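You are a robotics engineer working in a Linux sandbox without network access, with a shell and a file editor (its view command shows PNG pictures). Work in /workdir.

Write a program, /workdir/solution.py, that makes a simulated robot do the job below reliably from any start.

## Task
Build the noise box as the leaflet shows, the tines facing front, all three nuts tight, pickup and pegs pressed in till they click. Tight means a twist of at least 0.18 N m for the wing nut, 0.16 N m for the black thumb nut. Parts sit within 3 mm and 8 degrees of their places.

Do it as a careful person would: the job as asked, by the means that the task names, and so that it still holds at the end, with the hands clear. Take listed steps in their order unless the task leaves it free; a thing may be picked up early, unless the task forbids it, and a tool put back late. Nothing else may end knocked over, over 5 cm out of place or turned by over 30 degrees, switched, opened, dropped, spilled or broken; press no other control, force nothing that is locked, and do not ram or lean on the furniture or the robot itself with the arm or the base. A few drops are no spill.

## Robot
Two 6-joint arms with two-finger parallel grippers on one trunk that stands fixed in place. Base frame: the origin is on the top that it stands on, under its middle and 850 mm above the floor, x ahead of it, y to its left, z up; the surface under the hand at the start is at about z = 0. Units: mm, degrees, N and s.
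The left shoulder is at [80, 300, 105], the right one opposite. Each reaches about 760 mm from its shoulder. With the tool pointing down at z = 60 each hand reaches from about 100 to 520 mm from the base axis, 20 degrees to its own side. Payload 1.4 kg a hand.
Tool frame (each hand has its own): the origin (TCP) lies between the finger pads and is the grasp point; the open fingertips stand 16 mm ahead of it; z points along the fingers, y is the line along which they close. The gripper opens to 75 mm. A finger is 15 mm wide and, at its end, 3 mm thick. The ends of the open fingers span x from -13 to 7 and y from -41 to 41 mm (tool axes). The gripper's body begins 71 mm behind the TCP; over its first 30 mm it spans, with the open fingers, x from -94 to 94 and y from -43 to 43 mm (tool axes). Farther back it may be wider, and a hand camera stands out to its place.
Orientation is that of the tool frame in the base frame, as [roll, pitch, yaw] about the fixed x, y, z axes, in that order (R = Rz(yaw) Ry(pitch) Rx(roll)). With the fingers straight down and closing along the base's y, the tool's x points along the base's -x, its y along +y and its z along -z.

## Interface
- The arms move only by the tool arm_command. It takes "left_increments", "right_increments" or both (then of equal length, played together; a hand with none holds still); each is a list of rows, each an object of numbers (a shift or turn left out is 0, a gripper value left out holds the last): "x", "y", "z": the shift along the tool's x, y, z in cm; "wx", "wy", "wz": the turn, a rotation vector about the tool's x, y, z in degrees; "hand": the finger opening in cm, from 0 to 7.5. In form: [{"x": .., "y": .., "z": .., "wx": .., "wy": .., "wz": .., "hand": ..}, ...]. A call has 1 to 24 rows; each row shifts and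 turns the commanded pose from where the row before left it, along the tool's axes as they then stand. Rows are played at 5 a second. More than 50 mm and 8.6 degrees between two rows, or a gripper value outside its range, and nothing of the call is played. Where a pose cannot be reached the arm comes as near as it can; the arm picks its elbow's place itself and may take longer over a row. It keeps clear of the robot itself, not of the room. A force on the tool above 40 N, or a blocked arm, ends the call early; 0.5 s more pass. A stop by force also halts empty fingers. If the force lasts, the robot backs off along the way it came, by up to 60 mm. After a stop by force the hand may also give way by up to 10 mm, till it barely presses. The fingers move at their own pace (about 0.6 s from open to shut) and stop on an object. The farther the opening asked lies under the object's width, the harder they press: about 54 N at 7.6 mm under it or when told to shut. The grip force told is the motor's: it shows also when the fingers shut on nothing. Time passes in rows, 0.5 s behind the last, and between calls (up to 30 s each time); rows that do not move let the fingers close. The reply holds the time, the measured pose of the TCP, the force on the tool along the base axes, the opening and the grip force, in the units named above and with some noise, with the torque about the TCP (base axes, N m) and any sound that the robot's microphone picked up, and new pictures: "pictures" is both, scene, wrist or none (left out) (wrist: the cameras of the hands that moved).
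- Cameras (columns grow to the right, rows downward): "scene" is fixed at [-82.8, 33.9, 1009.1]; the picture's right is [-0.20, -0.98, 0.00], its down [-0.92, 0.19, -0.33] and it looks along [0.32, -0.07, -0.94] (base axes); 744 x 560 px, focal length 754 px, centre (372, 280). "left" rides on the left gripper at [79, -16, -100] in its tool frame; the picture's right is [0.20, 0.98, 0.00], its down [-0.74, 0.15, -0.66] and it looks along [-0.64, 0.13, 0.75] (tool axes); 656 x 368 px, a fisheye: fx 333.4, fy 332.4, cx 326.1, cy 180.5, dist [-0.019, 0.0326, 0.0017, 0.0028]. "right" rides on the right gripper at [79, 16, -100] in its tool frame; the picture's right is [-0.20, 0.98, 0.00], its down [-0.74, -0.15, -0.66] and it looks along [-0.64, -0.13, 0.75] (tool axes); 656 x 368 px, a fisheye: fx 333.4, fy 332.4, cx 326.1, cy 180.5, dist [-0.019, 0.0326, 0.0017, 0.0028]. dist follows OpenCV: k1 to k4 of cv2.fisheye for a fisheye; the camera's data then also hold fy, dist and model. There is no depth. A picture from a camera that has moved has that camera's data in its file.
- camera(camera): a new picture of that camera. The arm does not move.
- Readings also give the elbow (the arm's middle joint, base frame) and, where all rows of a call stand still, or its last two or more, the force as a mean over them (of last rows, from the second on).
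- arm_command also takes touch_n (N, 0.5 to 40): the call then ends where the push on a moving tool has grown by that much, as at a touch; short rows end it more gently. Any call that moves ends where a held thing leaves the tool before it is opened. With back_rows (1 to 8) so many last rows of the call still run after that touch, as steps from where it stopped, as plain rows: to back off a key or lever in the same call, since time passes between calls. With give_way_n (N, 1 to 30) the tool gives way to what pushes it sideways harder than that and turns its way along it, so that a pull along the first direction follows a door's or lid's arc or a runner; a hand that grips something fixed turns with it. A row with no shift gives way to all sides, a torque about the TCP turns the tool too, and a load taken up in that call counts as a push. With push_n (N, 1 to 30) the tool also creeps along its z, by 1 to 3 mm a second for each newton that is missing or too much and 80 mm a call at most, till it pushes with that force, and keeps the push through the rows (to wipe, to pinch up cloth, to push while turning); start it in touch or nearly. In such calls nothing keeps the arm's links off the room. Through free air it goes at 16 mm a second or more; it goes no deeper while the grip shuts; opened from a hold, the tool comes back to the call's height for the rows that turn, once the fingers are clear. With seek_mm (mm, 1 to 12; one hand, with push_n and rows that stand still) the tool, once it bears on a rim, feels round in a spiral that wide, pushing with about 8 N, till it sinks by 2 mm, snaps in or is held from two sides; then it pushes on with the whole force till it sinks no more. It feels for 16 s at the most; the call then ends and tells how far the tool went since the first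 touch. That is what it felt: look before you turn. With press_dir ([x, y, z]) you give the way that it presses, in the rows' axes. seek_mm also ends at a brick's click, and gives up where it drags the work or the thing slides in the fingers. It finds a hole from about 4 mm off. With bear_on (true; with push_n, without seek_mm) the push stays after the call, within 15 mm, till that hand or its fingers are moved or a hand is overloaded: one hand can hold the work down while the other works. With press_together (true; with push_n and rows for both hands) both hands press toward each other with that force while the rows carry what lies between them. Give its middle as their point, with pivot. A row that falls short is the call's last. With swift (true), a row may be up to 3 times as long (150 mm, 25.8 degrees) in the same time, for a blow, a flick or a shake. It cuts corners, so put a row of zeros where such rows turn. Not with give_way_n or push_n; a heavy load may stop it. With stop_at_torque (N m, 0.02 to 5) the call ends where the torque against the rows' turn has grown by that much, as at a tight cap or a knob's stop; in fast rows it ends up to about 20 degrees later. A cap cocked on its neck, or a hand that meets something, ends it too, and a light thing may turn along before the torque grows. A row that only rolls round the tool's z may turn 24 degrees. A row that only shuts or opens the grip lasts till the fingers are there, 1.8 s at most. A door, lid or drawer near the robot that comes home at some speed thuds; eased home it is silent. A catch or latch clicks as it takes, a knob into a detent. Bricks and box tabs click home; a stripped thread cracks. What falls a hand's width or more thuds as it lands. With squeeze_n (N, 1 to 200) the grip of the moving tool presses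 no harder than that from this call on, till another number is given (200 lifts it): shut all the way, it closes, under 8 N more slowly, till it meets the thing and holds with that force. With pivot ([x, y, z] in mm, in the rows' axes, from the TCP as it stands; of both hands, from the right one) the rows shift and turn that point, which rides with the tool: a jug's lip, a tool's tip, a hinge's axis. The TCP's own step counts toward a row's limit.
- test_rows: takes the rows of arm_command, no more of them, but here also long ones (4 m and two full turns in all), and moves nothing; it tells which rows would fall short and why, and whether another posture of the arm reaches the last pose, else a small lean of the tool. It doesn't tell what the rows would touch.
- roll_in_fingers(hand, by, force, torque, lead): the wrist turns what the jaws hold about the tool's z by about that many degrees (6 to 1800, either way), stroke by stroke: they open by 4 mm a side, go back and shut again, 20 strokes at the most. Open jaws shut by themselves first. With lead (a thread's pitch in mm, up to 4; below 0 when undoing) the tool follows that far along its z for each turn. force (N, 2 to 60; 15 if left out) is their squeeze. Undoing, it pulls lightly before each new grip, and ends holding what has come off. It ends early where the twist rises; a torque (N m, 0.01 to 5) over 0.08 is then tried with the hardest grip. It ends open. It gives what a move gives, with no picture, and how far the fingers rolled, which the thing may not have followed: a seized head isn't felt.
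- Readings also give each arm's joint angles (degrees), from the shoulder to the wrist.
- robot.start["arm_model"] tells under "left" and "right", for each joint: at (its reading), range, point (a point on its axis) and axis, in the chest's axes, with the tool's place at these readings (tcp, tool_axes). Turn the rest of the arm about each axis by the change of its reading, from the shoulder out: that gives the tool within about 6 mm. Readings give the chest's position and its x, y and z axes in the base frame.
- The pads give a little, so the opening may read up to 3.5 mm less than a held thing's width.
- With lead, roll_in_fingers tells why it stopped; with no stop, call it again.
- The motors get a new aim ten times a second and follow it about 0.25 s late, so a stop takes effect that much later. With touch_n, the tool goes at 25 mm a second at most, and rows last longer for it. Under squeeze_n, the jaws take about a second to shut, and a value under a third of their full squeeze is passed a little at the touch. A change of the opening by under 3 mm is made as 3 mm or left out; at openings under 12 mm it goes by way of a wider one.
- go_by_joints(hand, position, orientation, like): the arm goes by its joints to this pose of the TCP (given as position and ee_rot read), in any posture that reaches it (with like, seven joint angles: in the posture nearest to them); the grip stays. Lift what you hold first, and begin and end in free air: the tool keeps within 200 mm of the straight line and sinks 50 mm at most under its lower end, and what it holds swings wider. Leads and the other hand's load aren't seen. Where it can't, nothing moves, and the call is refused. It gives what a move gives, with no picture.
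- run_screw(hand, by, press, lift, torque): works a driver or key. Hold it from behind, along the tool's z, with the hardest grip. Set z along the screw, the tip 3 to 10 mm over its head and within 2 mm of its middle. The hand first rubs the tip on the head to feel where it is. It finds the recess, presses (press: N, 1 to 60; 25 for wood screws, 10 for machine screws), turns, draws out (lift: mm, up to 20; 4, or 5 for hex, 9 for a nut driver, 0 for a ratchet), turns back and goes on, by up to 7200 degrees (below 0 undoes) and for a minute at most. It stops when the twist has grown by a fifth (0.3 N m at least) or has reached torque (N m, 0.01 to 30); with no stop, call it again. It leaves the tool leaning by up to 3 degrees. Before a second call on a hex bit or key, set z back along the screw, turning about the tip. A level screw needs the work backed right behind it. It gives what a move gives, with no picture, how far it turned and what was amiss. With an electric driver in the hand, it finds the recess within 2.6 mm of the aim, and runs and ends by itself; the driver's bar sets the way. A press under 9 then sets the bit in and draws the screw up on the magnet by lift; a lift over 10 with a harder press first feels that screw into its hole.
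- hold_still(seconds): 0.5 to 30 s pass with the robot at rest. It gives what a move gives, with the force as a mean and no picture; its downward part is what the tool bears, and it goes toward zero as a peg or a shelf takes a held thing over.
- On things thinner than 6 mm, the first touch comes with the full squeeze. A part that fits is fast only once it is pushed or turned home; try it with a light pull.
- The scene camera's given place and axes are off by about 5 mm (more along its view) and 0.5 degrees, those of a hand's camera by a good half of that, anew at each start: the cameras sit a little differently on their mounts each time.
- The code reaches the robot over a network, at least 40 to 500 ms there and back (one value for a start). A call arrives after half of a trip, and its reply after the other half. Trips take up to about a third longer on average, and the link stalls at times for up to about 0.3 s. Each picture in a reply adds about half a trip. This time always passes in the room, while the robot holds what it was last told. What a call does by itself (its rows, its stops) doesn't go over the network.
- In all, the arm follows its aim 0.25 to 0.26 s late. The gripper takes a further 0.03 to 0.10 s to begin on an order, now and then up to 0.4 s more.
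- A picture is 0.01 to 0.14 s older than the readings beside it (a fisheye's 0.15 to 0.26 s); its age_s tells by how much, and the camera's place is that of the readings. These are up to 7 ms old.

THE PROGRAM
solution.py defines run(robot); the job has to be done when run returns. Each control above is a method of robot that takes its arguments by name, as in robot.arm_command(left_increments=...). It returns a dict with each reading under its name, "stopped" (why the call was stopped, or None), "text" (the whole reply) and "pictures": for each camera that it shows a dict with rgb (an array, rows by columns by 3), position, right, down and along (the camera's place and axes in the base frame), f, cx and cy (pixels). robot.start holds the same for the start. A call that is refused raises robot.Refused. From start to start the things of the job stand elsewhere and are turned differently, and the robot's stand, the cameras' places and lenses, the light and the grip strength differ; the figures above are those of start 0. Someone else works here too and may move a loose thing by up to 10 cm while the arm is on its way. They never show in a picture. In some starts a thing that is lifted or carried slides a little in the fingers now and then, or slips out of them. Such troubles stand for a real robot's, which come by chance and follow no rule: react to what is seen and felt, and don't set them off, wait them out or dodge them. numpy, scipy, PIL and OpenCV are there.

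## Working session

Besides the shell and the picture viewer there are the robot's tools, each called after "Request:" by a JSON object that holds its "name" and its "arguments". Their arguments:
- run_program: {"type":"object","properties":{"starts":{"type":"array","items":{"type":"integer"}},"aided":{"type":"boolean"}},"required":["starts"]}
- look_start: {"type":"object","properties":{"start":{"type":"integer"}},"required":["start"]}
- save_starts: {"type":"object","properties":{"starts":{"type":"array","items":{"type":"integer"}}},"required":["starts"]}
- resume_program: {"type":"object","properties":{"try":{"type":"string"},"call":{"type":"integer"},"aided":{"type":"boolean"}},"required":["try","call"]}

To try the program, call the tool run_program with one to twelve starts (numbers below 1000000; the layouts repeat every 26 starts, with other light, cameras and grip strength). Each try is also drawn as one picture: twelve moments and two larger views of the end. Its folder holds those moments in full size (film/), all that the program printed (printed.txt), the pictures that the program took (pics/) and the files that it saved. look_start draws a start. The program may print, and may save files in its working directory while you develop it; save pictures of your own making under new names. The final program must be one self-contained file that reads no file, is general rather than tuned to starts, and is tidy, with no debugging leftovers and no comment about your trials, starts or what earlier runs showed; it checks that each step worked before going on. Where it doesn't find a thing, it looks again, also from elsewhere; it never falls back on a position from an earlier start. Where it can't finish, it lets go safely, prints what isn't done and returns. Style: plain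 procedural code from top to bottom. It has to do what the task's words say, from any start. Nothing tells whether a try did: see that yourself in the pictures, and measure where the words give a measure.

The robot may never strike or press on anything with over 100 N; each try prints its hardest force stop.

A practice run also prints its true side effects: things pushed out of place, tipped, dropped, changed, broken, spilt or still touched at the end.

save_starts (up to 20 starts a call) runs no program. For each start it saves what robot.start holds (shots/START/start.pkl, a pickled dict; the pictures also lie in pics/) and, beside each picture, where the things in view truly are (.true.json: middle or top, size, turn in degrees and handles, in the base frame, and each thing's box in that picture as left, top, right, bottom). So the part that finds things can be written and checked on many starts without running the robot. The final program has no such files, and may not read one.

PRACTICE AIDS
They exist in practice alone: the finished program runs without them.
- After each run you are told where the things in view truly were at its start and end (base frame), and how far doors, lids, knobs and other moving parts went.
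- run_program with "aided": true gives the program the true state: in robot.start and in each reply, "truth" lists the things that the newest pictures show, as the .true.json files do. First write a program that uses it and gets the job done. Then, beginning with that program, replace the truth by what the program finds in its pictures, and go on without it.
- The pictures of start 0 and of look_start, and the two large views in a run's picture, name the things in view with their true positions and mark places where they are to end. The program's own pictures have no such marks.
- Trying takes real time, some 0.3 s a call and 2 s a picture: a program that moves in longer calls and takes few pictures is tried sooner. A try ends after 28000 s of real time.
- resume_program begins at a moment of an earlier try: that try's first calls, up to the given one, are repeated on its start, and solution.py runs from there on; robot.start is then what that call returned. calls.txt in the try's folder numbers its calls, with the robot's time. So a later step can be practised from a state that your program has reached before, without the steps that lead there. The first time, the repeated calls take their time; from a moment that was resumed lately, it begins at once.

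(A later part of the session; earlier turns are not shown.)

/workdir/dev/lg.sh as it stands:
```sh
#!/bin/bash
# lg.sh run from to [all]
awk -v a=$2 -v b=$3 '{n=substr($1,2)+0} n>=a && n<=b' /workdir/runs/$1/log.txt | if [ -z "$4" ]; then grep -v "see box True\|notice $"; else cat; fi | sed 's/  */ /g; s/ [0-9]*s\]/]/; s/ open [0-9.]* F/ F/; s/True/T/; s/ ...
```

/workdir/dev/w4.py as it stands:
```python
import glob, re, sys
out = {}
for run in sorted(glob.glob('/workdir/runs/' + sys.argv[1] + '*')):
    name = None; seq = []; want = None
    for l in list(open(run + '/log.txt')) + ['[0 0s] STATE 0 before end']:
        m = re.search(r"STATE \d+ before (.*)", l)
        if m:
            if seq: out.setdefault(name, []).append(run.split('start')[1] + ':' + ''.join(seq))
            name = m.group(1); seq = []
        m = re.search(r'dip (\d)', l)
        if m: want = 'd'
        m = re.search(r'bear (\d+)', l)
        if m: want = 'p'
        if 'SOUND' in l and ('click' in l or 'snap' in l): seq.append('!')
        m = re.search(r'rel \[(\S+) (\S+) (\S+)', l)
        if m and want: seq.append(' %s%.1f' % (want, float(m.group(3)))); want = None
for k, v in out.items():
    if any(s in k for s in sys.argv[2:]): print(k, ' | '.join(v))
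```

Request:
{"name": "run_program", "arguments": {"starts": [67,54,73,75,16,65,27,29,33,34,38,40], "aided": true}}

```text
start 67: the program ran to its end; ended at 2339 s after 1049 calls; force stops 0; side effects: none; picture: runs/028_start67/film.png
truly, at the start (base frame, mm): noise box body middle [301.0, -23.0, 55.0], turned -92.0 degrees; walnut bridge middle [466.0, -290.0, 5.0], turned -62.0 degrees; tine comb middle [317.0, 209.0, 5.0], turned -101.0 degrees; long black sleeve middle [213.0, -198.0, 15.0], turned -101.0 degrees; large bell middle [208.0, -286.0, 12.0], turned -117.0 degrees; short white sleeve middle [294.0, -205.0, 11.0], turned -78.0 degrees; small bell middle [378.0, -274.0, 10.0], turned -88.0 degrees; wing nut middle [440.0, -41.0, 9.0], turned -6.0 degrees; wing nut middle [434.0, -86.0, 9.0], turned 22.0 degrees; orange pickup middle [306.0, -270.0, 11.0], turned -70.0 degrees; black thumb nut middle [455.0, -163.0, 5.0], turned -105.0 degrees; short spring peg middle [186.0, 149.0, 36.0], turned -90.0 degrees; long spring peg middle [230.0, 193.0, 50.0], turned -90.0 degrees; red tone peg middle [142.0, 193.0, 35.0], turned -90.0 degrees; yellow tone peg middle [230.0, 149.0, 43.0], turned -90.0 degrees; green tone peg middle [142.0, 149.0, 51.0], turned -90.0 degrees
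truly, at the end (base frame, mm): noise box body middle [301.0, -23.0, 55.0], turned -92.0 degrees; walnut bridge middle [291.0, 45.0, 48.0], turned 88.0 degrees; tine comb middle [268.0, 46.0, 57.0], turned -92.0 degrees; large bell middle [269.0, -108.0, 64.0], turned -46.0 degrees; small bell middle [269.0, -108.0, 91.0], turned -48.0 degrees; wing nut middle [290.0, 15.0, 70.0], turned 113.0 degrees; wing nut middle [293.0, 75.0, 70.0], turned 40.0 degrees; orange pickup middle [270.0, -36.0, 44.0], turned -12.0 degrees; black thumb nut middle [269.0, -108.0, 106.0], turned -89.0 degrees; short spring peg middle [352.0, -77.0, 61.0], turned -76.0 degrees; long spring peg middle [350.0, -125.0, 75.0], turned -113.0 degrees; red tone peg middle [359.0, 82.0, 60.0], turned -33.0 degrees; yellow tone peg middle [358.0, 48.0, 68.0], turned -62.0 degrees; green tone peg middle [356.0, 14.0, 76.0], turned -23.0 degrees; blue tone peg middle [355.0, -20.0, 84.0], turned -60.0 degrees; wooden peg rack middle [138.0, 151.0, 9.0], turned -80.0 degrees
  !! call 495 arm_command None ["right hand out of reach, approached as far as the arm can: row 1 (row 1: the arm can't take that pose from this posture; short by 0.0 mm and 3.0 degrees)"]
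  !! call 902 arm_command None ["left hand out of reach, approached as far as the arm can: row 4 (row 4: the arm would meet the robot's body; short by 4.0 mm and 0.0 degrees)"]
green peg: the way to the green peg is blocked
The noise box is built.
calls 1049 time 2338.6

start 54: the program ran to its end; ended at 2086 s after 949 calls; force stops 0; side effects: none; picture: runs/028_start54/film.png
truly, at the start (base frame, mm): noise box body middle [276.0, -30.0, 55.0], turned -92.0 degrees; walnut bridge middle [493.0, -288.0, 5.0], turned -92.0 degrees; tine comb middle [438.0, 61.0, 5.0], turned -71.0 degrees; long black sleeve middle [131.0, -81.0, 15.0], turned -124.0 degrees; large bell middle [164.0, -256.0, 12.0], turned -113.0 degrees; short white sleeve middle [242.0, -254.0, 11.0], turned -117.0 degrees; small bell middle [376.0, -276.0, 10.0], turned -91.0 degrees; wing nut middle [438.0, -41.0, 9.0], turned -2.0 degrees; wing nut middle [403.0, -97.0, 9.0], turned 10.0 degrees; orange pickup middle [429.0, -164.0, 11.0], turned -85.0 degrees; black thumb nut middle [459.0, -103.0, 5.0], turned -100.0 degrees; short spring peg middle [359.0, 209.0, 36.0], turned -95.0 degrees; long spring peg middle [407.0, 249.0, 50.0], turned -95.0 degrees; red tone peg middle [319.0, 257.0, 35.0], turned -95.0 degrees; yellow tone peg middle [403.0, 205.0, 43.0], turned -95.0 degrees; green tone peg middle [315.0, 213.0, 51.0], turned -95.0 degrees
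truly, at the end (base frame, mm): noise box body middle [275.0, -30.0, 55.0], turned -92.0 degrees; walnut bridge middle [265.0, 38.0, 48.0], turned -91.0 degrees; tine comb middle [241.0, 40.0, 57.0], turned -92.0 degrees; large bell middle [244.0, -115.0, 64.0], turned 17.0 degrees; small bell middle [244.0, -115.0, 91.0], turned -37.0 degrees; wing nut middle [266.0, 68.0, 70.0], turned 117.0 degrees; wing nut middle [264.0, 8.0, 70.0], turned 127.0 degrees; orange pickup middle [245.0, -43.0, 44.0], turned -45.0 degrees; black thumb nut middle [244.0, -115.0, 106.0], turned -98.0 degrees; short spring peg middle [328.0, -84.0, 61.0], turned -108.0 degrees; long spring peg middle [327.0, -133.0, 75.0], turned -124.0 degrees; red tone peg middle [332.0, 76.0, 60.0], turned -94.0 degrees; yellow tone peg middle [331.0, 42.0, 68.0], turned -110.0 degrees; green tone peg middle [330.0, 8.0, 76.0], turned -110.0 degrees; blue tone peg middle [329.0, -26.0, 84.0], turned -78.0 degrees; wooden peg rack middle [361.0, 231.0, 9.0], turned -95.0 degrees
white sleeve: the white sleeve is not seen in the fingers
red peg: the way to the red peg is blocked
blue peg: the blue peg is no longer in its place
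The noise box is built.
calls 949 time 2085.7

start 73: the program ran to its end; ended at 2555 s after 1227 calls; force stops 0; side effects: none; picture: runs/028_start73/film.png
truly, at the start (base frame, mm): noise box body middle [207.0, -43.0, 55.0], turned -84.0 degrees; walnut bridge middle [372.0, -279.0, 5.0], turned -97.0 degrees; tine comb middle [395.0, 112.0, 5.0], turned -81.0 degrees; long black sleeve middle [211.0, -256.0, 15.0], turned -75.0 degrees; large bell middle [170.0, -324.0, 12.0], turned -72.0 degrees; short white sleeve middle [254.0, -209.0, 11.0], turned -73.0 degrees; small bell middle [249.0, -305.0, 10.0], turned -90.0 degrees; wing nut middle [404.0, -49.0, 9.0], turned -17.0 degrees; wing nut middle [370.0, -5.0, 9.0], turned 38.0 degrees; orange pickup middle [377.0, -139.0, 11.0], turned -83.0 degrees; black thumb nut middle [362.0, -192.0, 5.0], turned -55.0 degrees; short spring peg middle [259.0, 175.0, 36.0], turned -79.0 degrees; long spring peg middle [294.0, 227.0, 50.0], turned -79.0 degrees; red tone peg middle [207.0, 210.0, 35.0], turned -79.0 degrees; yellow tone peg middle [302.0, 183.0, 43.0], turned -79.0 degrees; green tone peg middle [215.0, 167.0, 51.0], turned -79.0 degrees
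truly, at the end (base frame, mm): noise box body middle [207.0, -42.0, 55.0], turned -85.0 degrees; walnut bridge middle [188.0, 24.0, 48.0], turned -85.0 degrees; tine comb middle [164.0, 22.0, 57.0], turned -84.0 degrees; large bell middle [187.0, -130.0, 64.0], turned 21.0 degrees; small bell middle [187.0, -130.0, 91.0], turned -41.0 degrees; wing nut middle [191.0, -5.0, 70.0], turned 135.0 degrees; wing nut middle [186.0, 55.0, 70.0], turned -57.0 degrees; orange pickup middle [178.0, -59.0, 44.0], turned -34.0 degrees; black thumb nut middle [187.0, -130.0, 106.0], turned 60.0 degrees; short spring peg middle [258.0, 175.0, 36.0], turned -79.0 degrees; long spring peg middle [294.0, 227.0, 50.0], turned -79.0 degrees; red tone peg middle [250.0, 71.0, 60.0], turned -129.0 degrees; yellow tone peg middle [254.0, 37.0, 68.0], turned -143.0 degrees; green tone peg middle [257.0, 3.0, 76.0], turned -113.0 degrees; blue tone peg middle [251.0, 218.0, 59.0], turned -78.0 degrees; wooden peg rack middle [254.0, 197.0, 9.0], turned -79.0 degrees
  !! call 514 arm_command None ["right hand out of reach, approached as far as the arm can: row 6 (row 6: the arm would meet the robot's body; short by 5.0 mm and 1.0 degrees)"]
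blue peg: the blue peg does not go on
blue peg: the blue peg does not go on
blue peg: the blue peg does not go on
blue peg: the blue peg does not go on
Not done: blue peg, short spring, long spring
calls 1227 time 2555.2

start 75: the program ran to its end; ended at 2162 s after 1072 calls; force stops 0; side effects: none; picture: runs/028_start75/film.png
truly, at the start (base frame, mm): noise box body middle [195.0, -32.0, 55.0], turned -78.0 degrees; walnut bridge middle [373.0, -294.0, 5.0], turned -82.0 degrees; tine comb middle [367.0, 81.0, 5.0], turned -100.0 degrees; long black sleeve middle [335.0, -168.0, 15.0], turned -107.0 degrees; large bell middle [168.0, -285.0, 12.0], turned -94.0 degrees; short white sleeve middle [187.0, -218.0, 11.0], turned -114.0 degrees; small bell middle [311.0, -278.0, 10.0], turned -85.0 degrees; wing nut middle [336.0, -103.0, 9.0], turned -19.0 degrees; wing nut middle [377.0, -57.0, 9.0], turned 16.0 degrees; orange pickup middle [408.0, -136.0, 11.0], turned -103.0 degrees; black thumb nut middle [424.0, -195.0, 5.0], turned -85.0 degrees; short spring peg middle [278.0, 207.0, 36.0], turned -85.0 degrees; long spring peg middle [318.0, 255.0, 50.0], turned -85.0 degrees; red tone peg middle [230.0, 247.0, 35.0], turned -85.0 degrees; yellow tone peg middle [322.0, 211.0, 43.0], turned -85.0 degrees; green tone peg middle [234.0, 204.0, 51.0], turned -85.0 degrees
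truly, at the end (base frame, mm): noise box body middle [190.0, -29.0, 55.0], turned -78.0 degrees; walnut bridge middle [164.0, 34.0, 48.0], turned 103.0 degrees; tine comb middle [141.0, 29.0, 57.0], turned -77.0 degrees; large bell middle [182.0, -120.0, 64.0], turned 7.0 degrees; small bell middle [182.0, -119.0, 91.0], turned -46.0 degrees; wing nut middle [171.0, 5.0, 70.0], turned 85.0 degrees; wing nut middle [158.0, 64.0, 70.0], turned 142.0 degrees; orange pickup middle [164.0, -50.0, 44.0], turned -33.0 degrees; black thumb nut middle [182.0, -120.0, 106.0], turned -37.0 degrees; short spring peg middle [254.0, -69.0, 61.0], turned -124.0 degrees; long spring peg middle [266.0, -116.0, 75.0], turned -93.0 degrees; red tone peg middle [220.0, 88.0, 60.0], turned 29.0 degrees; yellow tone peg middle [227.0, 54.0, 68.0], turned -139.0 degrees; green tone peg middle [235.0, 21.0, 76.0], turned -123.0 degrees; blue tone peg middle [242.0, -12.0, 84.0], turned 176.0 degrees; wooden peg rack middle [276.0, 229.0, 9.0], turned -85.0 degrees
right wing nut: the right wing nut does not go on
right wing nut: the right wing nut does not go on
The noise box is built.
calls 1072 time 2161.8

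start 16: the program ran to its end; ended at 2114 s after 987 calls; force stops 0; side effects: none; picture: runs/028_start16/film.png
truly, at the start (base frame, mm): noise box body middle [295.0, 11.0, 55.0], turned -84.0 degrees; walnut bridge middle [437.0, -296.0, 5.0], turned -83.0 degrees; tine comb middle [442.0, 88.0, 5.0], turned -95.0 degrees; long black sleeve middle [163.0, -139.0, 15.0], turned -102.0 degrees; large bell middle [160.0, -222.0, 12.0], turned -58.0 degrees; short white sleeve middle [287.0, -250.0, 11.0], turned -72.0 degrees; small bell middle [312.0, -299.0, 10.0], turned -89.0 degrees; wing nut middle [423.0, -48.0, 9.0], turned -8.0 degrees; wing nut middle [356.0, -160.0, 9.0], turned -10.0 degrees; orange pickup middle [422.0, -140.0, 11.0], turned -84.0 degrees; black thumb nut middle [374.0, -266.0, 5.0], turned -71.0 degrees; short spring peg middle [265.0, 222.0, 36.0], turned -57.0 degrees; long spring peg middle [278.0, 282.0, 50.0], turned -57.0 degrees; red tone peg middle [204.0, 235.0, 35.0], turned -57.0 degrees; yellow tone peg middle [302.0, 245.0, 43.0], turned -57.0 degrees; green tone peg middle [228.0, 198.0, 51.0], turned -57.0 degrees
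truly, at the end (base frame, mm): noise box body middle [295.0, 13.0, 55.0], turned -85.0 degrees; walnut bridge middle [276.0, 79.0, 48.0], turned 95.0 degrees; tine comb middle [253.0, 76.0, 57.0], turned -83.0 degrees; large bell middle [275.0, -75.0, 64.0], turned -8.0 degrees; small bell middle [275.0, -75.0, 91.0], turned -40.0 degrees; wing nut middle [279.0, 49.0, 70.0], turned 120.0 degrees; wing nut middle [273.0, 109.0, 70.0], turned 135.0 degrees; orange pickup middle [266.0, -4.0, 44.0], turned -18.0 degrees; black thumb nut middle [275.0, -76.0, 106.0], turned 59.0 degrees; short spring peg middle [353.0, -34.0, 61.0], turned -99.0 degrees; long spring peg middle [358.0, -82.0, 75.0], turned -69.0 degrees; red tone peg middle [338.0, 125.0, 60.0], turned -116.0 degrees; yellow tone peg middle [342.0, 92.0, 68.0], turned -143.0 degrees; green tone peg middle [345.0, 58.0, 76.0], turned -100.0 degrees; blue tone peg middle [348.0, 24.0, 84.0], turned -54.0 degrees; wooden peg rack middle [253.0, 240.0, 9.0], turned -57.0 degrees
left wing nut: the fingers missed the left wing nut
The noise box is built.
calls 987 time 2114.3

start 65: the program ran to its end; ended at 2233 s after 1084 calls; force stops 0; side effects: none; picture: runs/028_start65/film.png
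truly, at the start (base frame, mm): noise box body middle [203.0, -24.0, 55.0], turned -98.0 degrees; walnut bridge middle [452.0, -285.0, 5.0], turned -84.0 degrees; tine comb middle [367.0, 68.0, 5.0], turned -113.0 degrees; long black sleeve middle [201.0, -206.0, 15.0], turned -85.0 degrees; large bell middle [233.0, -297.0, 12.0], turned -99.0 degrees; short white sleeve middle [325.0, -134.0, 11.0], turned -89.0 degrees; small bell middle [329.0, -280.0, 10.0], turned -57.0 degrees; wing nut middle [392.0, -52.0, 9.0], turned 1.0 degrees; wing nut middle [384.0, -143.0, 9.0], turned 2.0 degrees; orange pickup middle [339.0, -84.0, 11.0], turned -92.0 degrees; black thumb nut middle [367.0, -197.0, 5.0], turned -111.0 degrees; short spring peg middle [240.0, 208.0, 36.0], turned -68.0 degrees; long spring peg middle [264.0, 265.0, 50.0], turned -68.0 degrees; red tone peg middle [183.0, 232.0, 35.0], turned -68.0 degrees; yellow tone peg middle [281.0, 225.0, 43.0], turned -68.0 degrees; green tone peg middle [199.0, 192.0, 51.0], turned -68.0 degrees
truly, at the end (base frame, mm): noise box body middle [200.0, -20.0, 55.0], turned -98.0 degrees; walnut bridge middle [197.0, 49.0, 48.0], turned 82.0 degrees; tine comb middle [174.0, 52.0, 57.0], turned -98.0 degrees; large bell middle [160.0, -101.0, 64.0], turned -33.0 degrees; small bell middle [160.0, -101.0, 91.0], turned -6.0 degrees; wing nut middle [193.0, 19.0, 70.0], turned 107.0 degrees; wing nut middle [202.0, 79.0, 70.0], turned 1.0 degrees; orange pickup middle [168.0, -30.0, 44.0], turned -56.0 degrees; black thumb nut middle [160.0, -101.0, 106.0], turned -13.0 degrees; short spring peg middle [246.0, -80.0, 61.0], turned -128.0 degrees; long spring peg middle [240.0, -127.0, 75.0], turned -98.0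 degrees; red tone peg middle [269.0, 79.0, 60.0], turned -130.0 degrees; yellow tone peg middle [264.0, 46.0, 68.0], turned -157.0 degrees; green tone peg middle [259.0, 12.0, 76.0], turned -113.0 degrees; blue tone peg middle [254.0, -22.0, 84.0], turned -83.0 degrees; wooden peg rack middle [232.0, 229.0, 9.0], turned -68.0 degrees
right wing nut: the right wing nut does not go on
right wing nut: the right wing nut does not go on
The noise box is built.
calls 1084 time 2233.1

start 27: the program ran to its end; ended at 2276 s after 949 calls; force stops 0; side effects: none; picture: runs/028_start27/film.png
truly, at the start (base frame, mm): noise box body middle [247.0, 0.0, 55.0], turned -80.0 degrees; walnut bridge middle [400.0, -281.0, 5.0], turned -103.0 degrees; tine comb middle [396.0, 85.0, 5.0], turned -90.0 degrees; long black sleeve middle [170.0, -202.0, 15.0], turned -70.0 degrees; large bell middle [181.0, -279.0, 12.0], turned -118.0 degrees; short white sleeve middle [204.0, -184.0, 11.0], turned -89.0 degrees; small bell middle [281.0, -283.0, 10.0], turned -125.0 degrees; wing nut middle [405.0, -14.0, 9.0], turned -19.0 degrees; wing nut middle [397.0, -96.0, 9.0], turned 23.0 degrees; orange pickup middle [418.0, -168.0, 11.0], turned -74.0 degrees; black thumb nut middle [300.0, -173.0, 5.0], turned -104.0 degrees; short spring peg middle [229.0, 222.0, 36.0], turned -113.0 degrees; long spring peg middle [287.0, 246.0, 50.0], turned -113.0 degrees; red tone peg middle [206.0, 280.0, 35.0], turned -113.0 degrees; yellow tone peg middle [270.0, 205.0, 43.0], turned -113.0 degrees; green tone peg middle [188.0, 239.0, 51.0], turned -113.0 degrees
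truly, at the end (base frame, mm): noise box body middle [247.0, 0.0, 55.0], turned -80.0 degrees; walnut bridge middle [223.0, 64.0, 48.0], turned -80.0 degrees; tine comb middle [200.0, 60.0, 57.0], turned -80.0 degrees; large bell middle [234.0, -90.0, 64.0], turned -32.0 degrees; small bell middle [236.0, -90.0, 91.0], turned -70.0 degrees; wing nut middle [218.0, 94.0, 70.0], turned -53.0 degrees; wing nut middle [229.0, 35.0, 70.0], turned 126.0 degrees; orange pickup middle [220.0, -20.0, 44.0], turned 11.0 degrees; black thumb nut middle [235.0, -90.0, 106.0], turned 74.0 degrees; short spring peg middle [310.0, -42.0, 61.0], turned 130.0 degrees; long spring peg middle [319.0, -90.0, 75.0], turned -124.0 degrees; red tone peg middle [281.0, 115.0, 60.0], turned 100.0 degrees; yellow tone peg middle [287.0, 82.0, 68.0], turned -140.0 degrees; green tone peg middle [293.0, 49.0, 76.0], turned -169.0 degrees; blue tone peg middle [299.0, 15.0, 84.0], turned -109.0 degrees; wooden peg rack middle [238.0, 243.0, 9.0], turned -113.0 degrees
  !! call 414 arm_command None ["right hand out of reach, approached as far as the arm can: row 1 (row 1: the arm can't take that pose from this posture; short by 0.0 mm and 3.0 degrees)"]
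pickup: the pickup is no longer in its place
The noise box is built.
calls 949 time 2275.7

start 29: the program ran to its end; ended at 2387 s after 1007 calls; force stops 0; side effects: none; picture: runs/028_start29/film.png
truly, at the start (base frame, mm): noise box body middle [232.0, 4.0, 55.0], turned -98.0 degrees; walnut bridge middle [408.0, -264.0, 5.0], turned -112.0 degrees; tine comb middle [404.0, 125.0, 5.0], turned -71.0 degrees; long black sleeve middle [89.0, -121.0, 15.0], turned -70.0 degrees; large bell middle [217.0, -316.0, 12.0], turned -125.0 degrees; short white sleeve middle [231.0, -246.0, 11.0], turned -97.0 degrees; small bell middle [339.0, -266.0, 10.0], turned -88.0 degrees; wing nut middle [417.0, 24.0, 9.0], turned -34.0 degrees; wing nut middle [402.0, -62.0, 9.0], turned 11.0 degrees; orange pickup middle [409.0, -145.0, 11.0], turned -88.0 degrees; black thumb nut middle [363.0, -166.0, 5.0], turned -82.0 degrees; short spring peg middle [239.0, 231.0, 36.0], turned -86.0 degrees; long spring peg middle [279.0, 277.0, 50.0], turned -86.0 degrees; yellow tone peg middle [282.0, 233.0, 43.0], turned -86.0 degrees; green tone peg middle [195.0, 228.0, 51.0], turned -86.0 degrees; blue tone peg middle [236.0, 274.0, 59.0], turned -86.0 degrees
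truly, at the end (base frame, mm): noise box body middle [231.0, 4.0, 55.0], turned -98.0 degrees; walnut bridge middle [229.0, 73.0, 48.0], turned -98.0 degrees; tine comb middle [206.0, 77.0, 57.0], turned -98.0 degrees; large bell middle [191.0, -77.0, 64.0], turned -59.0 degrees; small bell middle [191.0, -77.0, 91.0], turned -53.0 degrees; wing nut middle [225.0, 43.0, 70.0], turned -30.0 degrees; wing nut middle [234.0, 103.0, 70.0], turned 33.0 degrees; orange pickup middle [200.0, -6.0, 44.0], turned -38.0 degrees; black thumb nut middle [191.0, -77.0, 106.0], turned 13.0 degrees; short spring peg middle [238.0, 230.0, 36.0], turned -86.0 degrees; long spring peg middle [279.0, 277.0, 50.0], turned -86.0 degrees; red tone peg middle [310.0, 154.0, 7.0], turned -15.0 degrees; yellow tone peg middle [282.0, 234.0, 43.0], turned -86.0 degrees; green tone peg middle [194.0, 227.0, 51.0], turned -86.0 degrees; blue tone peg middle [235.0, 274.0, 59.0], turned -86.0 degrees; wooden peg rack middle [237.0, 252.0, 9.0], turned -86.0 degrees
  !! call 497 arm_command stopped in row 5 (right hand): the held thing left the tool; the commanded pose is now the measured one []
large bell: the large bell did not get to its place
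red peg: the red peg does not go on
red peg: the red peg does not go on
red peg: the red peg does not click
red peg: the red peg does not click
Not done: red peg, yellow peg, green peg, blue peg, short spring, long spring
calls 1007 time 2387.2

start 33: the program ran to its end; ended at 3091 s after 1496 calls; force stops 0; side effects: none; picture: runs/028_start33/film.png
truly, at the start (base frame, mm): noise box body middle [197.0, -7.0, 55.0], turned -74.0 degrees; walnut bridge middle [348.0, -293.0, 5.0], turned -89.0 degrees; tine comb middle [392.0, 127.0, 5.0], turned -92.0 degrees; long black sleeve middle [215.0, -191.0, 15.0], turned -107.0 degrees; large bell middle [195.0, -314.0, 12.0], turned -93.0 degrees; short white sleeve middle [201.0, -231.0, 11.0], turned -113.0 degrees; small bell middle [284.0, -350.0, 10.0], turned -115.0 degrees; wing nut middle [387.0, -11.0, 9.0], turned 15.0 degrees; wing nut middle [380.0, -104.0, 9.0], turned -18.0 degrees; orange pickup middle [392.0, -161.0, 11.0], turned -81.0 degrees; black thumb nut middle [297.0, -251.0, 5.0], turned -84.0 degrees; short spring peg middle [305.0, 227.0, 36.0], turned -89.0 degrees; long spring peg middle [348.0, 272.0, 50.0], turned -89.0 degrees; red tone peg middle [260.0, 270.0, 35.0], turned -89.0 degrees; yellow tone peg middle [349.0, 228.0, 43.0], turned -89.0 degrees; green tone peg middle [261.0, 226.0, 51.0], turned -89.0 degrees
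truly, at the end (base frame, mm): noise box body middle [196.0, -8.0, 55.0], turned -74.0 degrees; walnut bridge middle [165.0, 53.0, 48.0], turned -74.0 degrees; tine comb middle [143.0, 47.0, 57.0], turned -74.0 degrees; large bell middle [194.0, -99.0, 64.0], turned 13.0 degrees; small bell middle [194.0, -99.0, 91.0], turned -55.0 degrees; wing nut middle [157.0, 83.0, 70.0], turned -45.0 degrees; wing nut middle [174.0, 25.0, 70.0], turned 136.0 degrees; orange pickup middle [171.0, -30.0, 44.0], turned -34.0 degrees; black thumb nut middle [193.0, -99.0, 106.0], turned -44.0 degrees; short spring peg middle [263.0, -43.0, 61.0], turned -101.0 degrees; long spring peg middle [275.0, -89.0, 75.0], turned -92.0 degrees; red tone peg middle [218.0, 111.0, 60.0], turned -164.0 degrees; yellow tone peg middle [227.0, 78.0, 68.0], turned -132.0 degrees; green tone peg middle [237.0, 45.0, 76.0], turned -134.0 degrees; blue tone peg middle [246.0, 13.0, 84.0], turned -179.0 degrees; wooden peg rack middle [304.0, 249.0, 9.0], turned -89.0 degrees
red peg: the way to the red peg is blocked
short spring: the short spring does not go on
short spring: the short spring does not go on
The noise box is built.
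calls 1496 time 3090.8

start 34: the program ran to its end; ended at 2093 s after 895 calls; force stops 0; side effects: none; picture: runs/028_start34/film.png
truly, at the start (base frame, mm): noise box body middle [209.0, -39.0, 55.0], turned -74.0 degrees; walnut bridge middle [384.0, -291.0, 5.0], turned -106.0 degrees; tine comb middle [391.0, 60.0, 5.0], turned -83.0 degrees; long black sleeve middle [171.0, -216.0, 15.0], turned -98.0 degrees; large bell middle [188.0, -283.0, 12.0], turned -110.0 degrees; short white sleeve middle [277.0, -241.0, 11.0], turned -64.0 degrees; small bell middle [294.0, -292.0, 10.0], turned -100.0 degrees; wing nut middle [362.0, -35.0, 9.0], turned 13.0 degrees; wing nut middle [417.0, -105.0, 9.0], turned 0.0 degrees; orange pickup middle [415.0, -179.0, 11.0], turned -81.0 degrees; black thumb nut middle [359.0, -204.0, 5.0], turned -77.0 degrees; short spring peg middle [244.0, 182.0, 36.0], turned -79.0 degrees; long spring peg middle [278.0, 233.0, 50.0], turned -79.0 degrees; red tone peg middle [192.0, 216.0, 35.0], turned -79.0 degrees; yellow tone peg middle [287.0, 190.0, 43.0], turned -79.0 degrees; green tone peg middle [201.0, 173.0, 51.0], turned -79.0 degrees
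truly, at the end (base frame, mm): noise box body middle [208.0, -40.0, 55.0], turned -75.0 degrees; walnut bridge middle [178.0, 22.0, 48.0], turned -75.0 degrees; tine comb middle [155.0, 16.0, 57.0], turned -75.0 degrees; large bell middle [204.0, -130.0, 64.0], turned -22.0 degrees; small bell middle [204.0, -131.0, 91.0], turned -43.0 degrees; wing nut middle [171.0, 51.0, 70.0], turned 150.0 degrees; wing nut middle [187.0, -6.0, 70.0], turned 129.0 degrees; orange pickup middle [183.0, -61.0, 44.0], turned -22.0 degrees; black thumb nut middle [204.0, -130.0, 106.0], turned -42.0 degrees; short spring peg middle [274.0, -76.0, 62.0], turned -91.0 degrees; long spring peg middle [287.0, -122.0, 75.0], turned -59.0 degrees; red tone peg middle [231.0, 79.0, 60.0], turned 178.0 degrees; yellow tone peg middle [241.0, 46.0, 68.0], turned -106.0 degrees; green tone peg middle [250.0, 13.0, 76.0], turned -77.0 degrees; blue tone peg middle [259.0, -20.0, 84.0], turned -166.0 degrees; used carbon filter middle [477.0, 460.0, 104.0]
The noise box is built.
calls 895 time 2092.4

start 38: the program ran to its end; ended at 2338 s after 991 calls; force stops 0; side effects: none; picture: runs/028_start38/film.png
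truly, at the start (base frame, mm): noise box body middle [246.0, -23.0, 55.0], turned -83.0 degrees; walnut bridge middle [534.0, -256.0, 5.0], turned -94.0 degrees; tine comb middle [360.0, 195.0, 5.0], turned -115.0 degrees; long black sleeve middle [358.0, -215.0, 15.0], turned -102.0 degrees; large bell middle [258.0, -288.0, 12.0], turned -75.0 degrees; short white sleeve middle [251.0, -211.0, 11.0], turned -110.0 degrees; small bell middle [351.0, -287.0, 10.0], turned -60.0 degrees; wing nut middle [471.0, -25.0, 9.0], turned -48.0 degrees; wing nut middle [436.0, -92.0, 9.0], turned -10.0 degrees; orange pickup middle [424.0, -147.0, 11.0], turned -94.0 degrees; black thumb nut middle [375.0, -157.0, 5.0], turned -94.0 degrees; short spring peg middle [193.0, 205.0, 36.0], turned -99.0 degrees; long spring peg middle [244.0, 242.0, 50.0], turned -99.0 degrees; red tone peg middle [157.0, 255.0, 35.0], turned -99.0 degrees; yellow tone peg middle [237.0, 198.0, 43.0], turned -99.0 degrees; green tone peg middle [150.0, 212.0, 51.0], turned -99.0 degrees
truly, at the end (base frame, mm): noise box body middle [245.0, -23.0, 55.0], turned -83.0 degrees; walnut bridge middle [226.0, 43.0, 48.0], turned -83.0 degrees; tine comb middle [201.0, 40.0, 57.0], turned -83.0 degrees; large bell middle [228.0, -112.0, 64.0], turned -7.0 degrees; small bell middle [228.0, -111.0, 91.0], turned -8.0 degrees; wing nut middle [229.0, 13.0, 70.0], turned -54.0 degrees; wing nut middle [222.0, 73.0, 70.0], turned 32.0 degrees; orange pickup middle [217.0, -40.0, 44.0], turned -41.0 degrees; black thumb nut middle [228.0, -112.0, 106.0], turned -51.0 degrees; short spring peg middle [305.0, -68.0, 61.0], turned 127.0 degrees; long spring peg middle [309.0, -115.0, 75.0], turned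 -125.0 degrees; red tone peg middle [286.0, 91.0, 60.0], turned 142.0 degrees; yellow tone peg middle [290.0, 57.0, 68.0], turned -97.0 degrees; green tone peg middle [294.0, 23.0, 76.0], turned -142.0 degrees; blue tone peg middle [298.0, -10.0, 84.0], turned -111.0 degrees; wooden peg rack middle [197.0, 227.0, 9.0], turned -99.0 degrees
  !! call 250 arm_command None ["left hand out of reach, approached as far as the arm can: row 1 (row 1: the arm can't take that pose from this posture; short by 0.0 mm and 3.0 degrees)"]
  !! call 268 arm_command stopped in row 6 (left hand): the held thing left the tool; the commanded pose is now the measured one []
right wing nut: the right wing nut cannot be lifted
The noise box is built.
calls 991 time 2338.1

start 40: the program ran to its end; ended at 2306 s after 1042 calls; force stops 0; side effects: none; picture: runs/028_start40/film.png
truly, at the start (base frame, mm): noise box body middle [218.0, 1.0, 55.0], turned -75.0 degrees; walnut bridge middle [459.0, -260.0, 5.0], turned -90.0 degrees; tine comb middle [379.0, 75.0, 5.0], turned -88.0 degrees; long black sleeve middle [268.0, -248.0, 15.0], turned -79.0 degrees; large bell middle [171.0, -271.0, 12.0], turned -97.0 degrees; short white sleeve middle [217.0, -171.0, 11.0], turned -100.0 degrees; small bell middle [280.0, -300.0, 10.0], turned -101.0 degrees; wing nut middle [386.0, -10.0, 9.0], turned -14.0 degrees; wing nut middle [377.0, -99.0, 9.0], turned 32.0 degrees; orange pickup middle [401.0, -192.0, 11.0], turned -104.0 degrees; black thumb nut middle [300.0, -208.0, 5.0], turned -108.0 degrees; short spring peg middle [250.0, 229.0, 36.0], turned -83.0 degrees; long spring peg middle [288.0, 278.0, 50.0], turned -83.0 degrees; red tone peg middle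 [201.0, 267.0, 35.0], turned -83.0 degrees; yellow tone peg middle [293.0, 234.0, 43.0], turned -83.0 degrees; green tone peg middle [206.0, 223.0, 51.0], turned -83.0 degrees
truly, at the end (base frame, mm): noise box body middle [217.0, 1.0, 55.0], turned -75.0 degrees; walnut bridge middle [188.0, 63.0, 48.0], turned 105.0 degrees; tine comb middle [165.0, 58.0, 57.0], turned -75.0 degrees; large bell middle [211.0, -90.0, 64.0], turned 71.0 degrees; small bell middle [212.0, -89.0, 91.0], turned -44.0 degrees; wing nut middle [181.0, 92.0, 70.0], turned -52.0 degrees; wing nut middle [196.0, 34.0, 70.0], turned 131.0 degrees; orange pickup middle [192.0, -20.0, 44.0], turned -86.0 degrees; black thumb nut middle [212.0, -90.0, 106.0], turned -5.0 degrees; short spring peg middle [282.0, -37.0, 61.0], turned -106.0 degrees; long spring peg middle [295.0, -82.0, 75.0], turned -92.0 degrees; red tone peg middle [242.0, 119.0, 60.0], turned -136.0 degrees; yellow tone peg middle [251.0, 86.0, 68.0], turned -135.0 degrees; green tone peg middle [259.0, 53.0, 76.0], turned -168.0 degrees; blue tone peg middle [268.0, 20.0, 84.0], turned 178.0 degrees; wooden peg rack middle [247.0, 250.0, 9.0], turned -83.0 degrees
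  !! call 47 arm_command stopped in row 7 (right hand): the held thing left the tool; the commanded pose is now the measured one []
bridge: the bridge did not get to its place
  !! call 442 arm_command stopped in row 5 (right hand): the held thing left the tool; the commanded pose is now the measured one []
pickup: the pickup did not get to its place
pickup: the fingers do not get round the pickup
pickup: the pickup is no longer in its place
short spring: the short spring is not seen in the fingers
short spring: the short spring is not seen in the fingers
short spring: the short spring is no longer in its place
The noise box is built.
calls 1042 time 2305.8
```

```bash
cd /workdir/dev; python3 w4.py 028 nut peg spring | sed 's/ | /\n/g' | awk 'NF>5 || /nut|peg|spring/' | cut -c1-330
```

```text
left wing nut 16: d8.0 d5.2
right wing nut 16: d7.0 d5.2
65: d7.2 d7.3 d7.3 d7.2 d7.2 d9.2 d7.1 d6.9 d6.7 d7.1 d7.1 d6.9 d6.9 d9.2 d6.8 d6.9 d8.2 d5.4
75: d6.3 d7.1 d7.2 d7.1 d7.0 d9.3 d7.0 d6.9 d6.8 d7.1 d6.9 d6.9 d6.8 d9.1 d6.7 d6.7 d8.0 d5.4
thumb nut 16: d7.7 d5.4
red peg 16: d7.1 p3.5! p-0.3
29: d9.8 p10.0 d10.7 p10.6 d11.0 p10.9 d11.2 p11.2 d10.9 p10.8 d11.1 p10.9 d11.1 p11.0 d11.3 p11.3 d11.0 p10.9 d11.2 p11.1 d11.3 p11.0 d11.1 p11.0 d11.1 p11.0 d11.2 p11.0 d6.6 p-1.4 p-10.2 p-10.9 p-10.7 p-10.1 d0.0 p-3.8 p-11.4 p-7.1 p-6.5 p-6.2
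yellow peg 16: d7.1! p-0.5
green peg 16: d6.5! p-0.5
blue peg 16: d7.3! p-0.7
73: d10.4 p11.3 d10.4 p11.0 d10.4 p11.1 d10.2 p10.9 d10.4 p11.1 d10.3 p11.0 d10.3 p11.0 d9.8 p10.5 d10.2 p10.7 d10.3 p10.8 d10.4 p10.9 d10.3 p11.1 d10.3 p10.9 d10.5 p11.2 d10.4 p11.2 d10.5 p11.1 d10.5 p11.1 d10.4 p10.9 d10.4 p11.0 d10.2 p11.1 d10.3 p10.8 d10.6 p11.4 d10.6 p11.3 d10.4 p11.0 d10.3 p11.0 d10.3 p11.1 d10.5 p11.0 d10
short spring 16: d7.2 p3.9! p-0.2
33: d10.9 p11.0 d10.9 p10.5 d10.9 p11.1 d11.5 p11.8 d10.9 p11.2 d10.6 p10.5 d10.7 p10.9 d10.7 p10.1 d11.7 p12.6 d9.8 p10.3 d10.5 p10.4 d16.7 p17.7 d11.1 p11.8 d10.4 p10.7 d6.7! p-1.1
34: d9.0 p6.3 p6.0 p5.1! p1.8
long spring 16: d7.6 p2.5 p2.1! p-1.5
33: d8.8 p9.7 d6.9 p3.2! p-0.8
38: d13.0 p13.9 d7.8 p4.1 p3.8! p0.5
```

```bash
cd /workdir; p() { n=$(grep "before $2" runs/028_start$1/log.txt | head -1 | sed 's/^\[\([0-9]*\).*/\1/'); echo "== $1"; bash dev/lg.sh 028_start$1 $((n+1)) $((n+$3)) | grep -v "settle T\|dip -\|notice" | cut -c1-128 | sed 's/ F \[.*//'; }; p 73 "blue peg" 42 | head -26; p 29 "red peg" 40 | head -24
```

```text
== 73
[864] travel left T [241.6 214.8 169.2]
[865] see blue peg T 0.73/1.53 60 [1.2 1.7 0.5 1.5 -0.8 0]
[867] see blue peg T 0.71/1.52 82 [1.2 1.6 0.2 1.1 -0.8 0]
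[868] glide T [-1.4 0 -0.9 -0.1 0.4 -0.1]
[869] see blue peg T 0.78/1.59 105 [1.6 2.5 -0.3 1.2 -0.7 0]
[872] see blue peg T 0.73/1.55 98 [0.6 2.2 0 1.1 -0.3 0]
[874] load T 0.73/1.44 77 [0 1.7 0.1 0.9 -0.2 0] rel [-247.6 22.5 -24.4 4.7 -1.1 4.8]
[875] glide T [2.0 -0.7 0.9 -0.2 -0.4 0.1]
[876] load T 0.63/1.25 71 [0 0.2 0 0.1 0 0] rel [-248.9 20.0 -1.5 4.4 -0.8 4.7]
[876] turn 0
[877] travel left T [249.6 -33.0 159.1]
[878] load T 0.68/1.32 76 [0.3 -0.1 0 0 -0.1 0] rel [0.6 0.2 21.1 -0.6 0.1 -0.4]
[881] load T 0.62/1.26 70 [0.1 0 0 0 0 0] rel [1.0 0.2 16.2 -0.9 0.5 0.9]
[882] dip 14.2 T
[883] load T 0.70/1.34 78 [-0.1 0.1 0 0.1 0.1 0] rel [0.5 0.1 10.4 -1.2 1.4 0.9]
[884] bear 9 T [0 0.6 -11.1 0.9 0 -0.8]
[885] load T 0.70/1.35 78 [-0.3 -0.1 0 -0.1 0.2 0] rel [0.3 0 11.3 -0.1 -0.8 0.9]
[885] felt [0.4 11.1]
[887] load T 0.70/1.32 78 [0 -0.2 0 -0.1 0 0] rel [1.5 0.4 19.1 0.3 -1.9 0.9]
[891] load T 0.68/1.33 76 [-0.1 0.1 0 0 0.1 0] rel [0.7 0.5 14.9 0.1 -1.1 0.6]
[892] dip 12.9 T
[893] load T 0.71/1.34 79 [-0.1 0.1 0 0 0.1 0] rel [0.4 0.5 10.4 -0.2 -0.4 0.5]
[894] bear 9 T [-0.6 0.4 -10.9 0.7 0.1 -0.5]
[895] load T 0.66/1.31 74 [-0.2 -0.1 0 0 0.1 0] rel [0.2 0.4 11.0 0 -0.7 0.5]
[895] felt [0.5 11.0]
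== 29
[752] travel right T [285.8 -307.0 348.5]
[756] travel left T [203.7 268.6 119.9]
[757] see red peg T 0.70/1.16 32 [0.8 0.8 0 1.1 -1.4 0]
[759] see red peg T 0.77/1.33 54 [-1.3 0 0 -0.1 1.5 0.1]
[760] glide T [-0.3 -0.3 0.5 -0.1 0.2 0.1]
[761] see red peg T 0.74/1.29 64 [-1.4 -0.6 0.1 -0.3 2.0 0.1]
[766] see red peg T 0.72/1.26 63 [-0.9 0.1 0.1 -0.2 1.6 0.1]
[768] load T 0.63/1.26 39 [-0.3 -0.8 0.1 -0.6 0.7 0] rel [-154.5 -135.5 -25.2 -5.1 5.9 11.7]
[769] glide T [0.6 0.2 -0.2 0 0.2 0.1]
[770] load T 0.52/1.25 31 [0 -0.1 0 -0.1 0 0] rel [-154.1 -135.9 -1.2 -5.0 5.9 11.6]
[770] turn 120
[773] travel left T [307.4 96.5 111.5]
[774] load T 0.60/1.24 36 [-0.2 -0.2 0 -0.2 0.2 0] rel [-2.0 1.7 22.1 0 0.4 0]
[777] load T 0.57/1.22 34 [-0.3 -0.2 0 -0.2 0.3 0] rel [-0.8 -1.9 18.0 -1.5 0 4.9]
[781] load T 0.56/1.23 35 [-0.1 -0.1 0 -0.1 0.1 0] rel [0.5 -0.9 16.0 -1.0 -0.3 5.2]
[782] dip 14.0 T
[783] load T 0.54/1.24 33 [-0.1 -0.1 0 -0.1 0.1 0] rel [0.3 0.4 9.8 0.3 -0.1 5.1]
[784] bear 9 T [0 -0.4 -9.9 0.3 0.6 -0.7]
[785] load T 0.59/1.24 36 [0 0 0 -0.1 0.1 0] rel [0.3 0.8 10.0 -0.6 -0.4 0.8]
[785] felt [1.1 10.8]
[787] load T 0.60/1.23 35 [0 -0.1 0 -0.1 0.1 0] rel [1.1 -0.7 19.2 -2.3 -0.8 0.8]
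[790] load T 0.59/1.23 34 [0 -0.1 0 -0.1 0 0] rel [0.3 -1.1 16.3 -1.8 -0.4 0]
[791] dip 14.3 T
```

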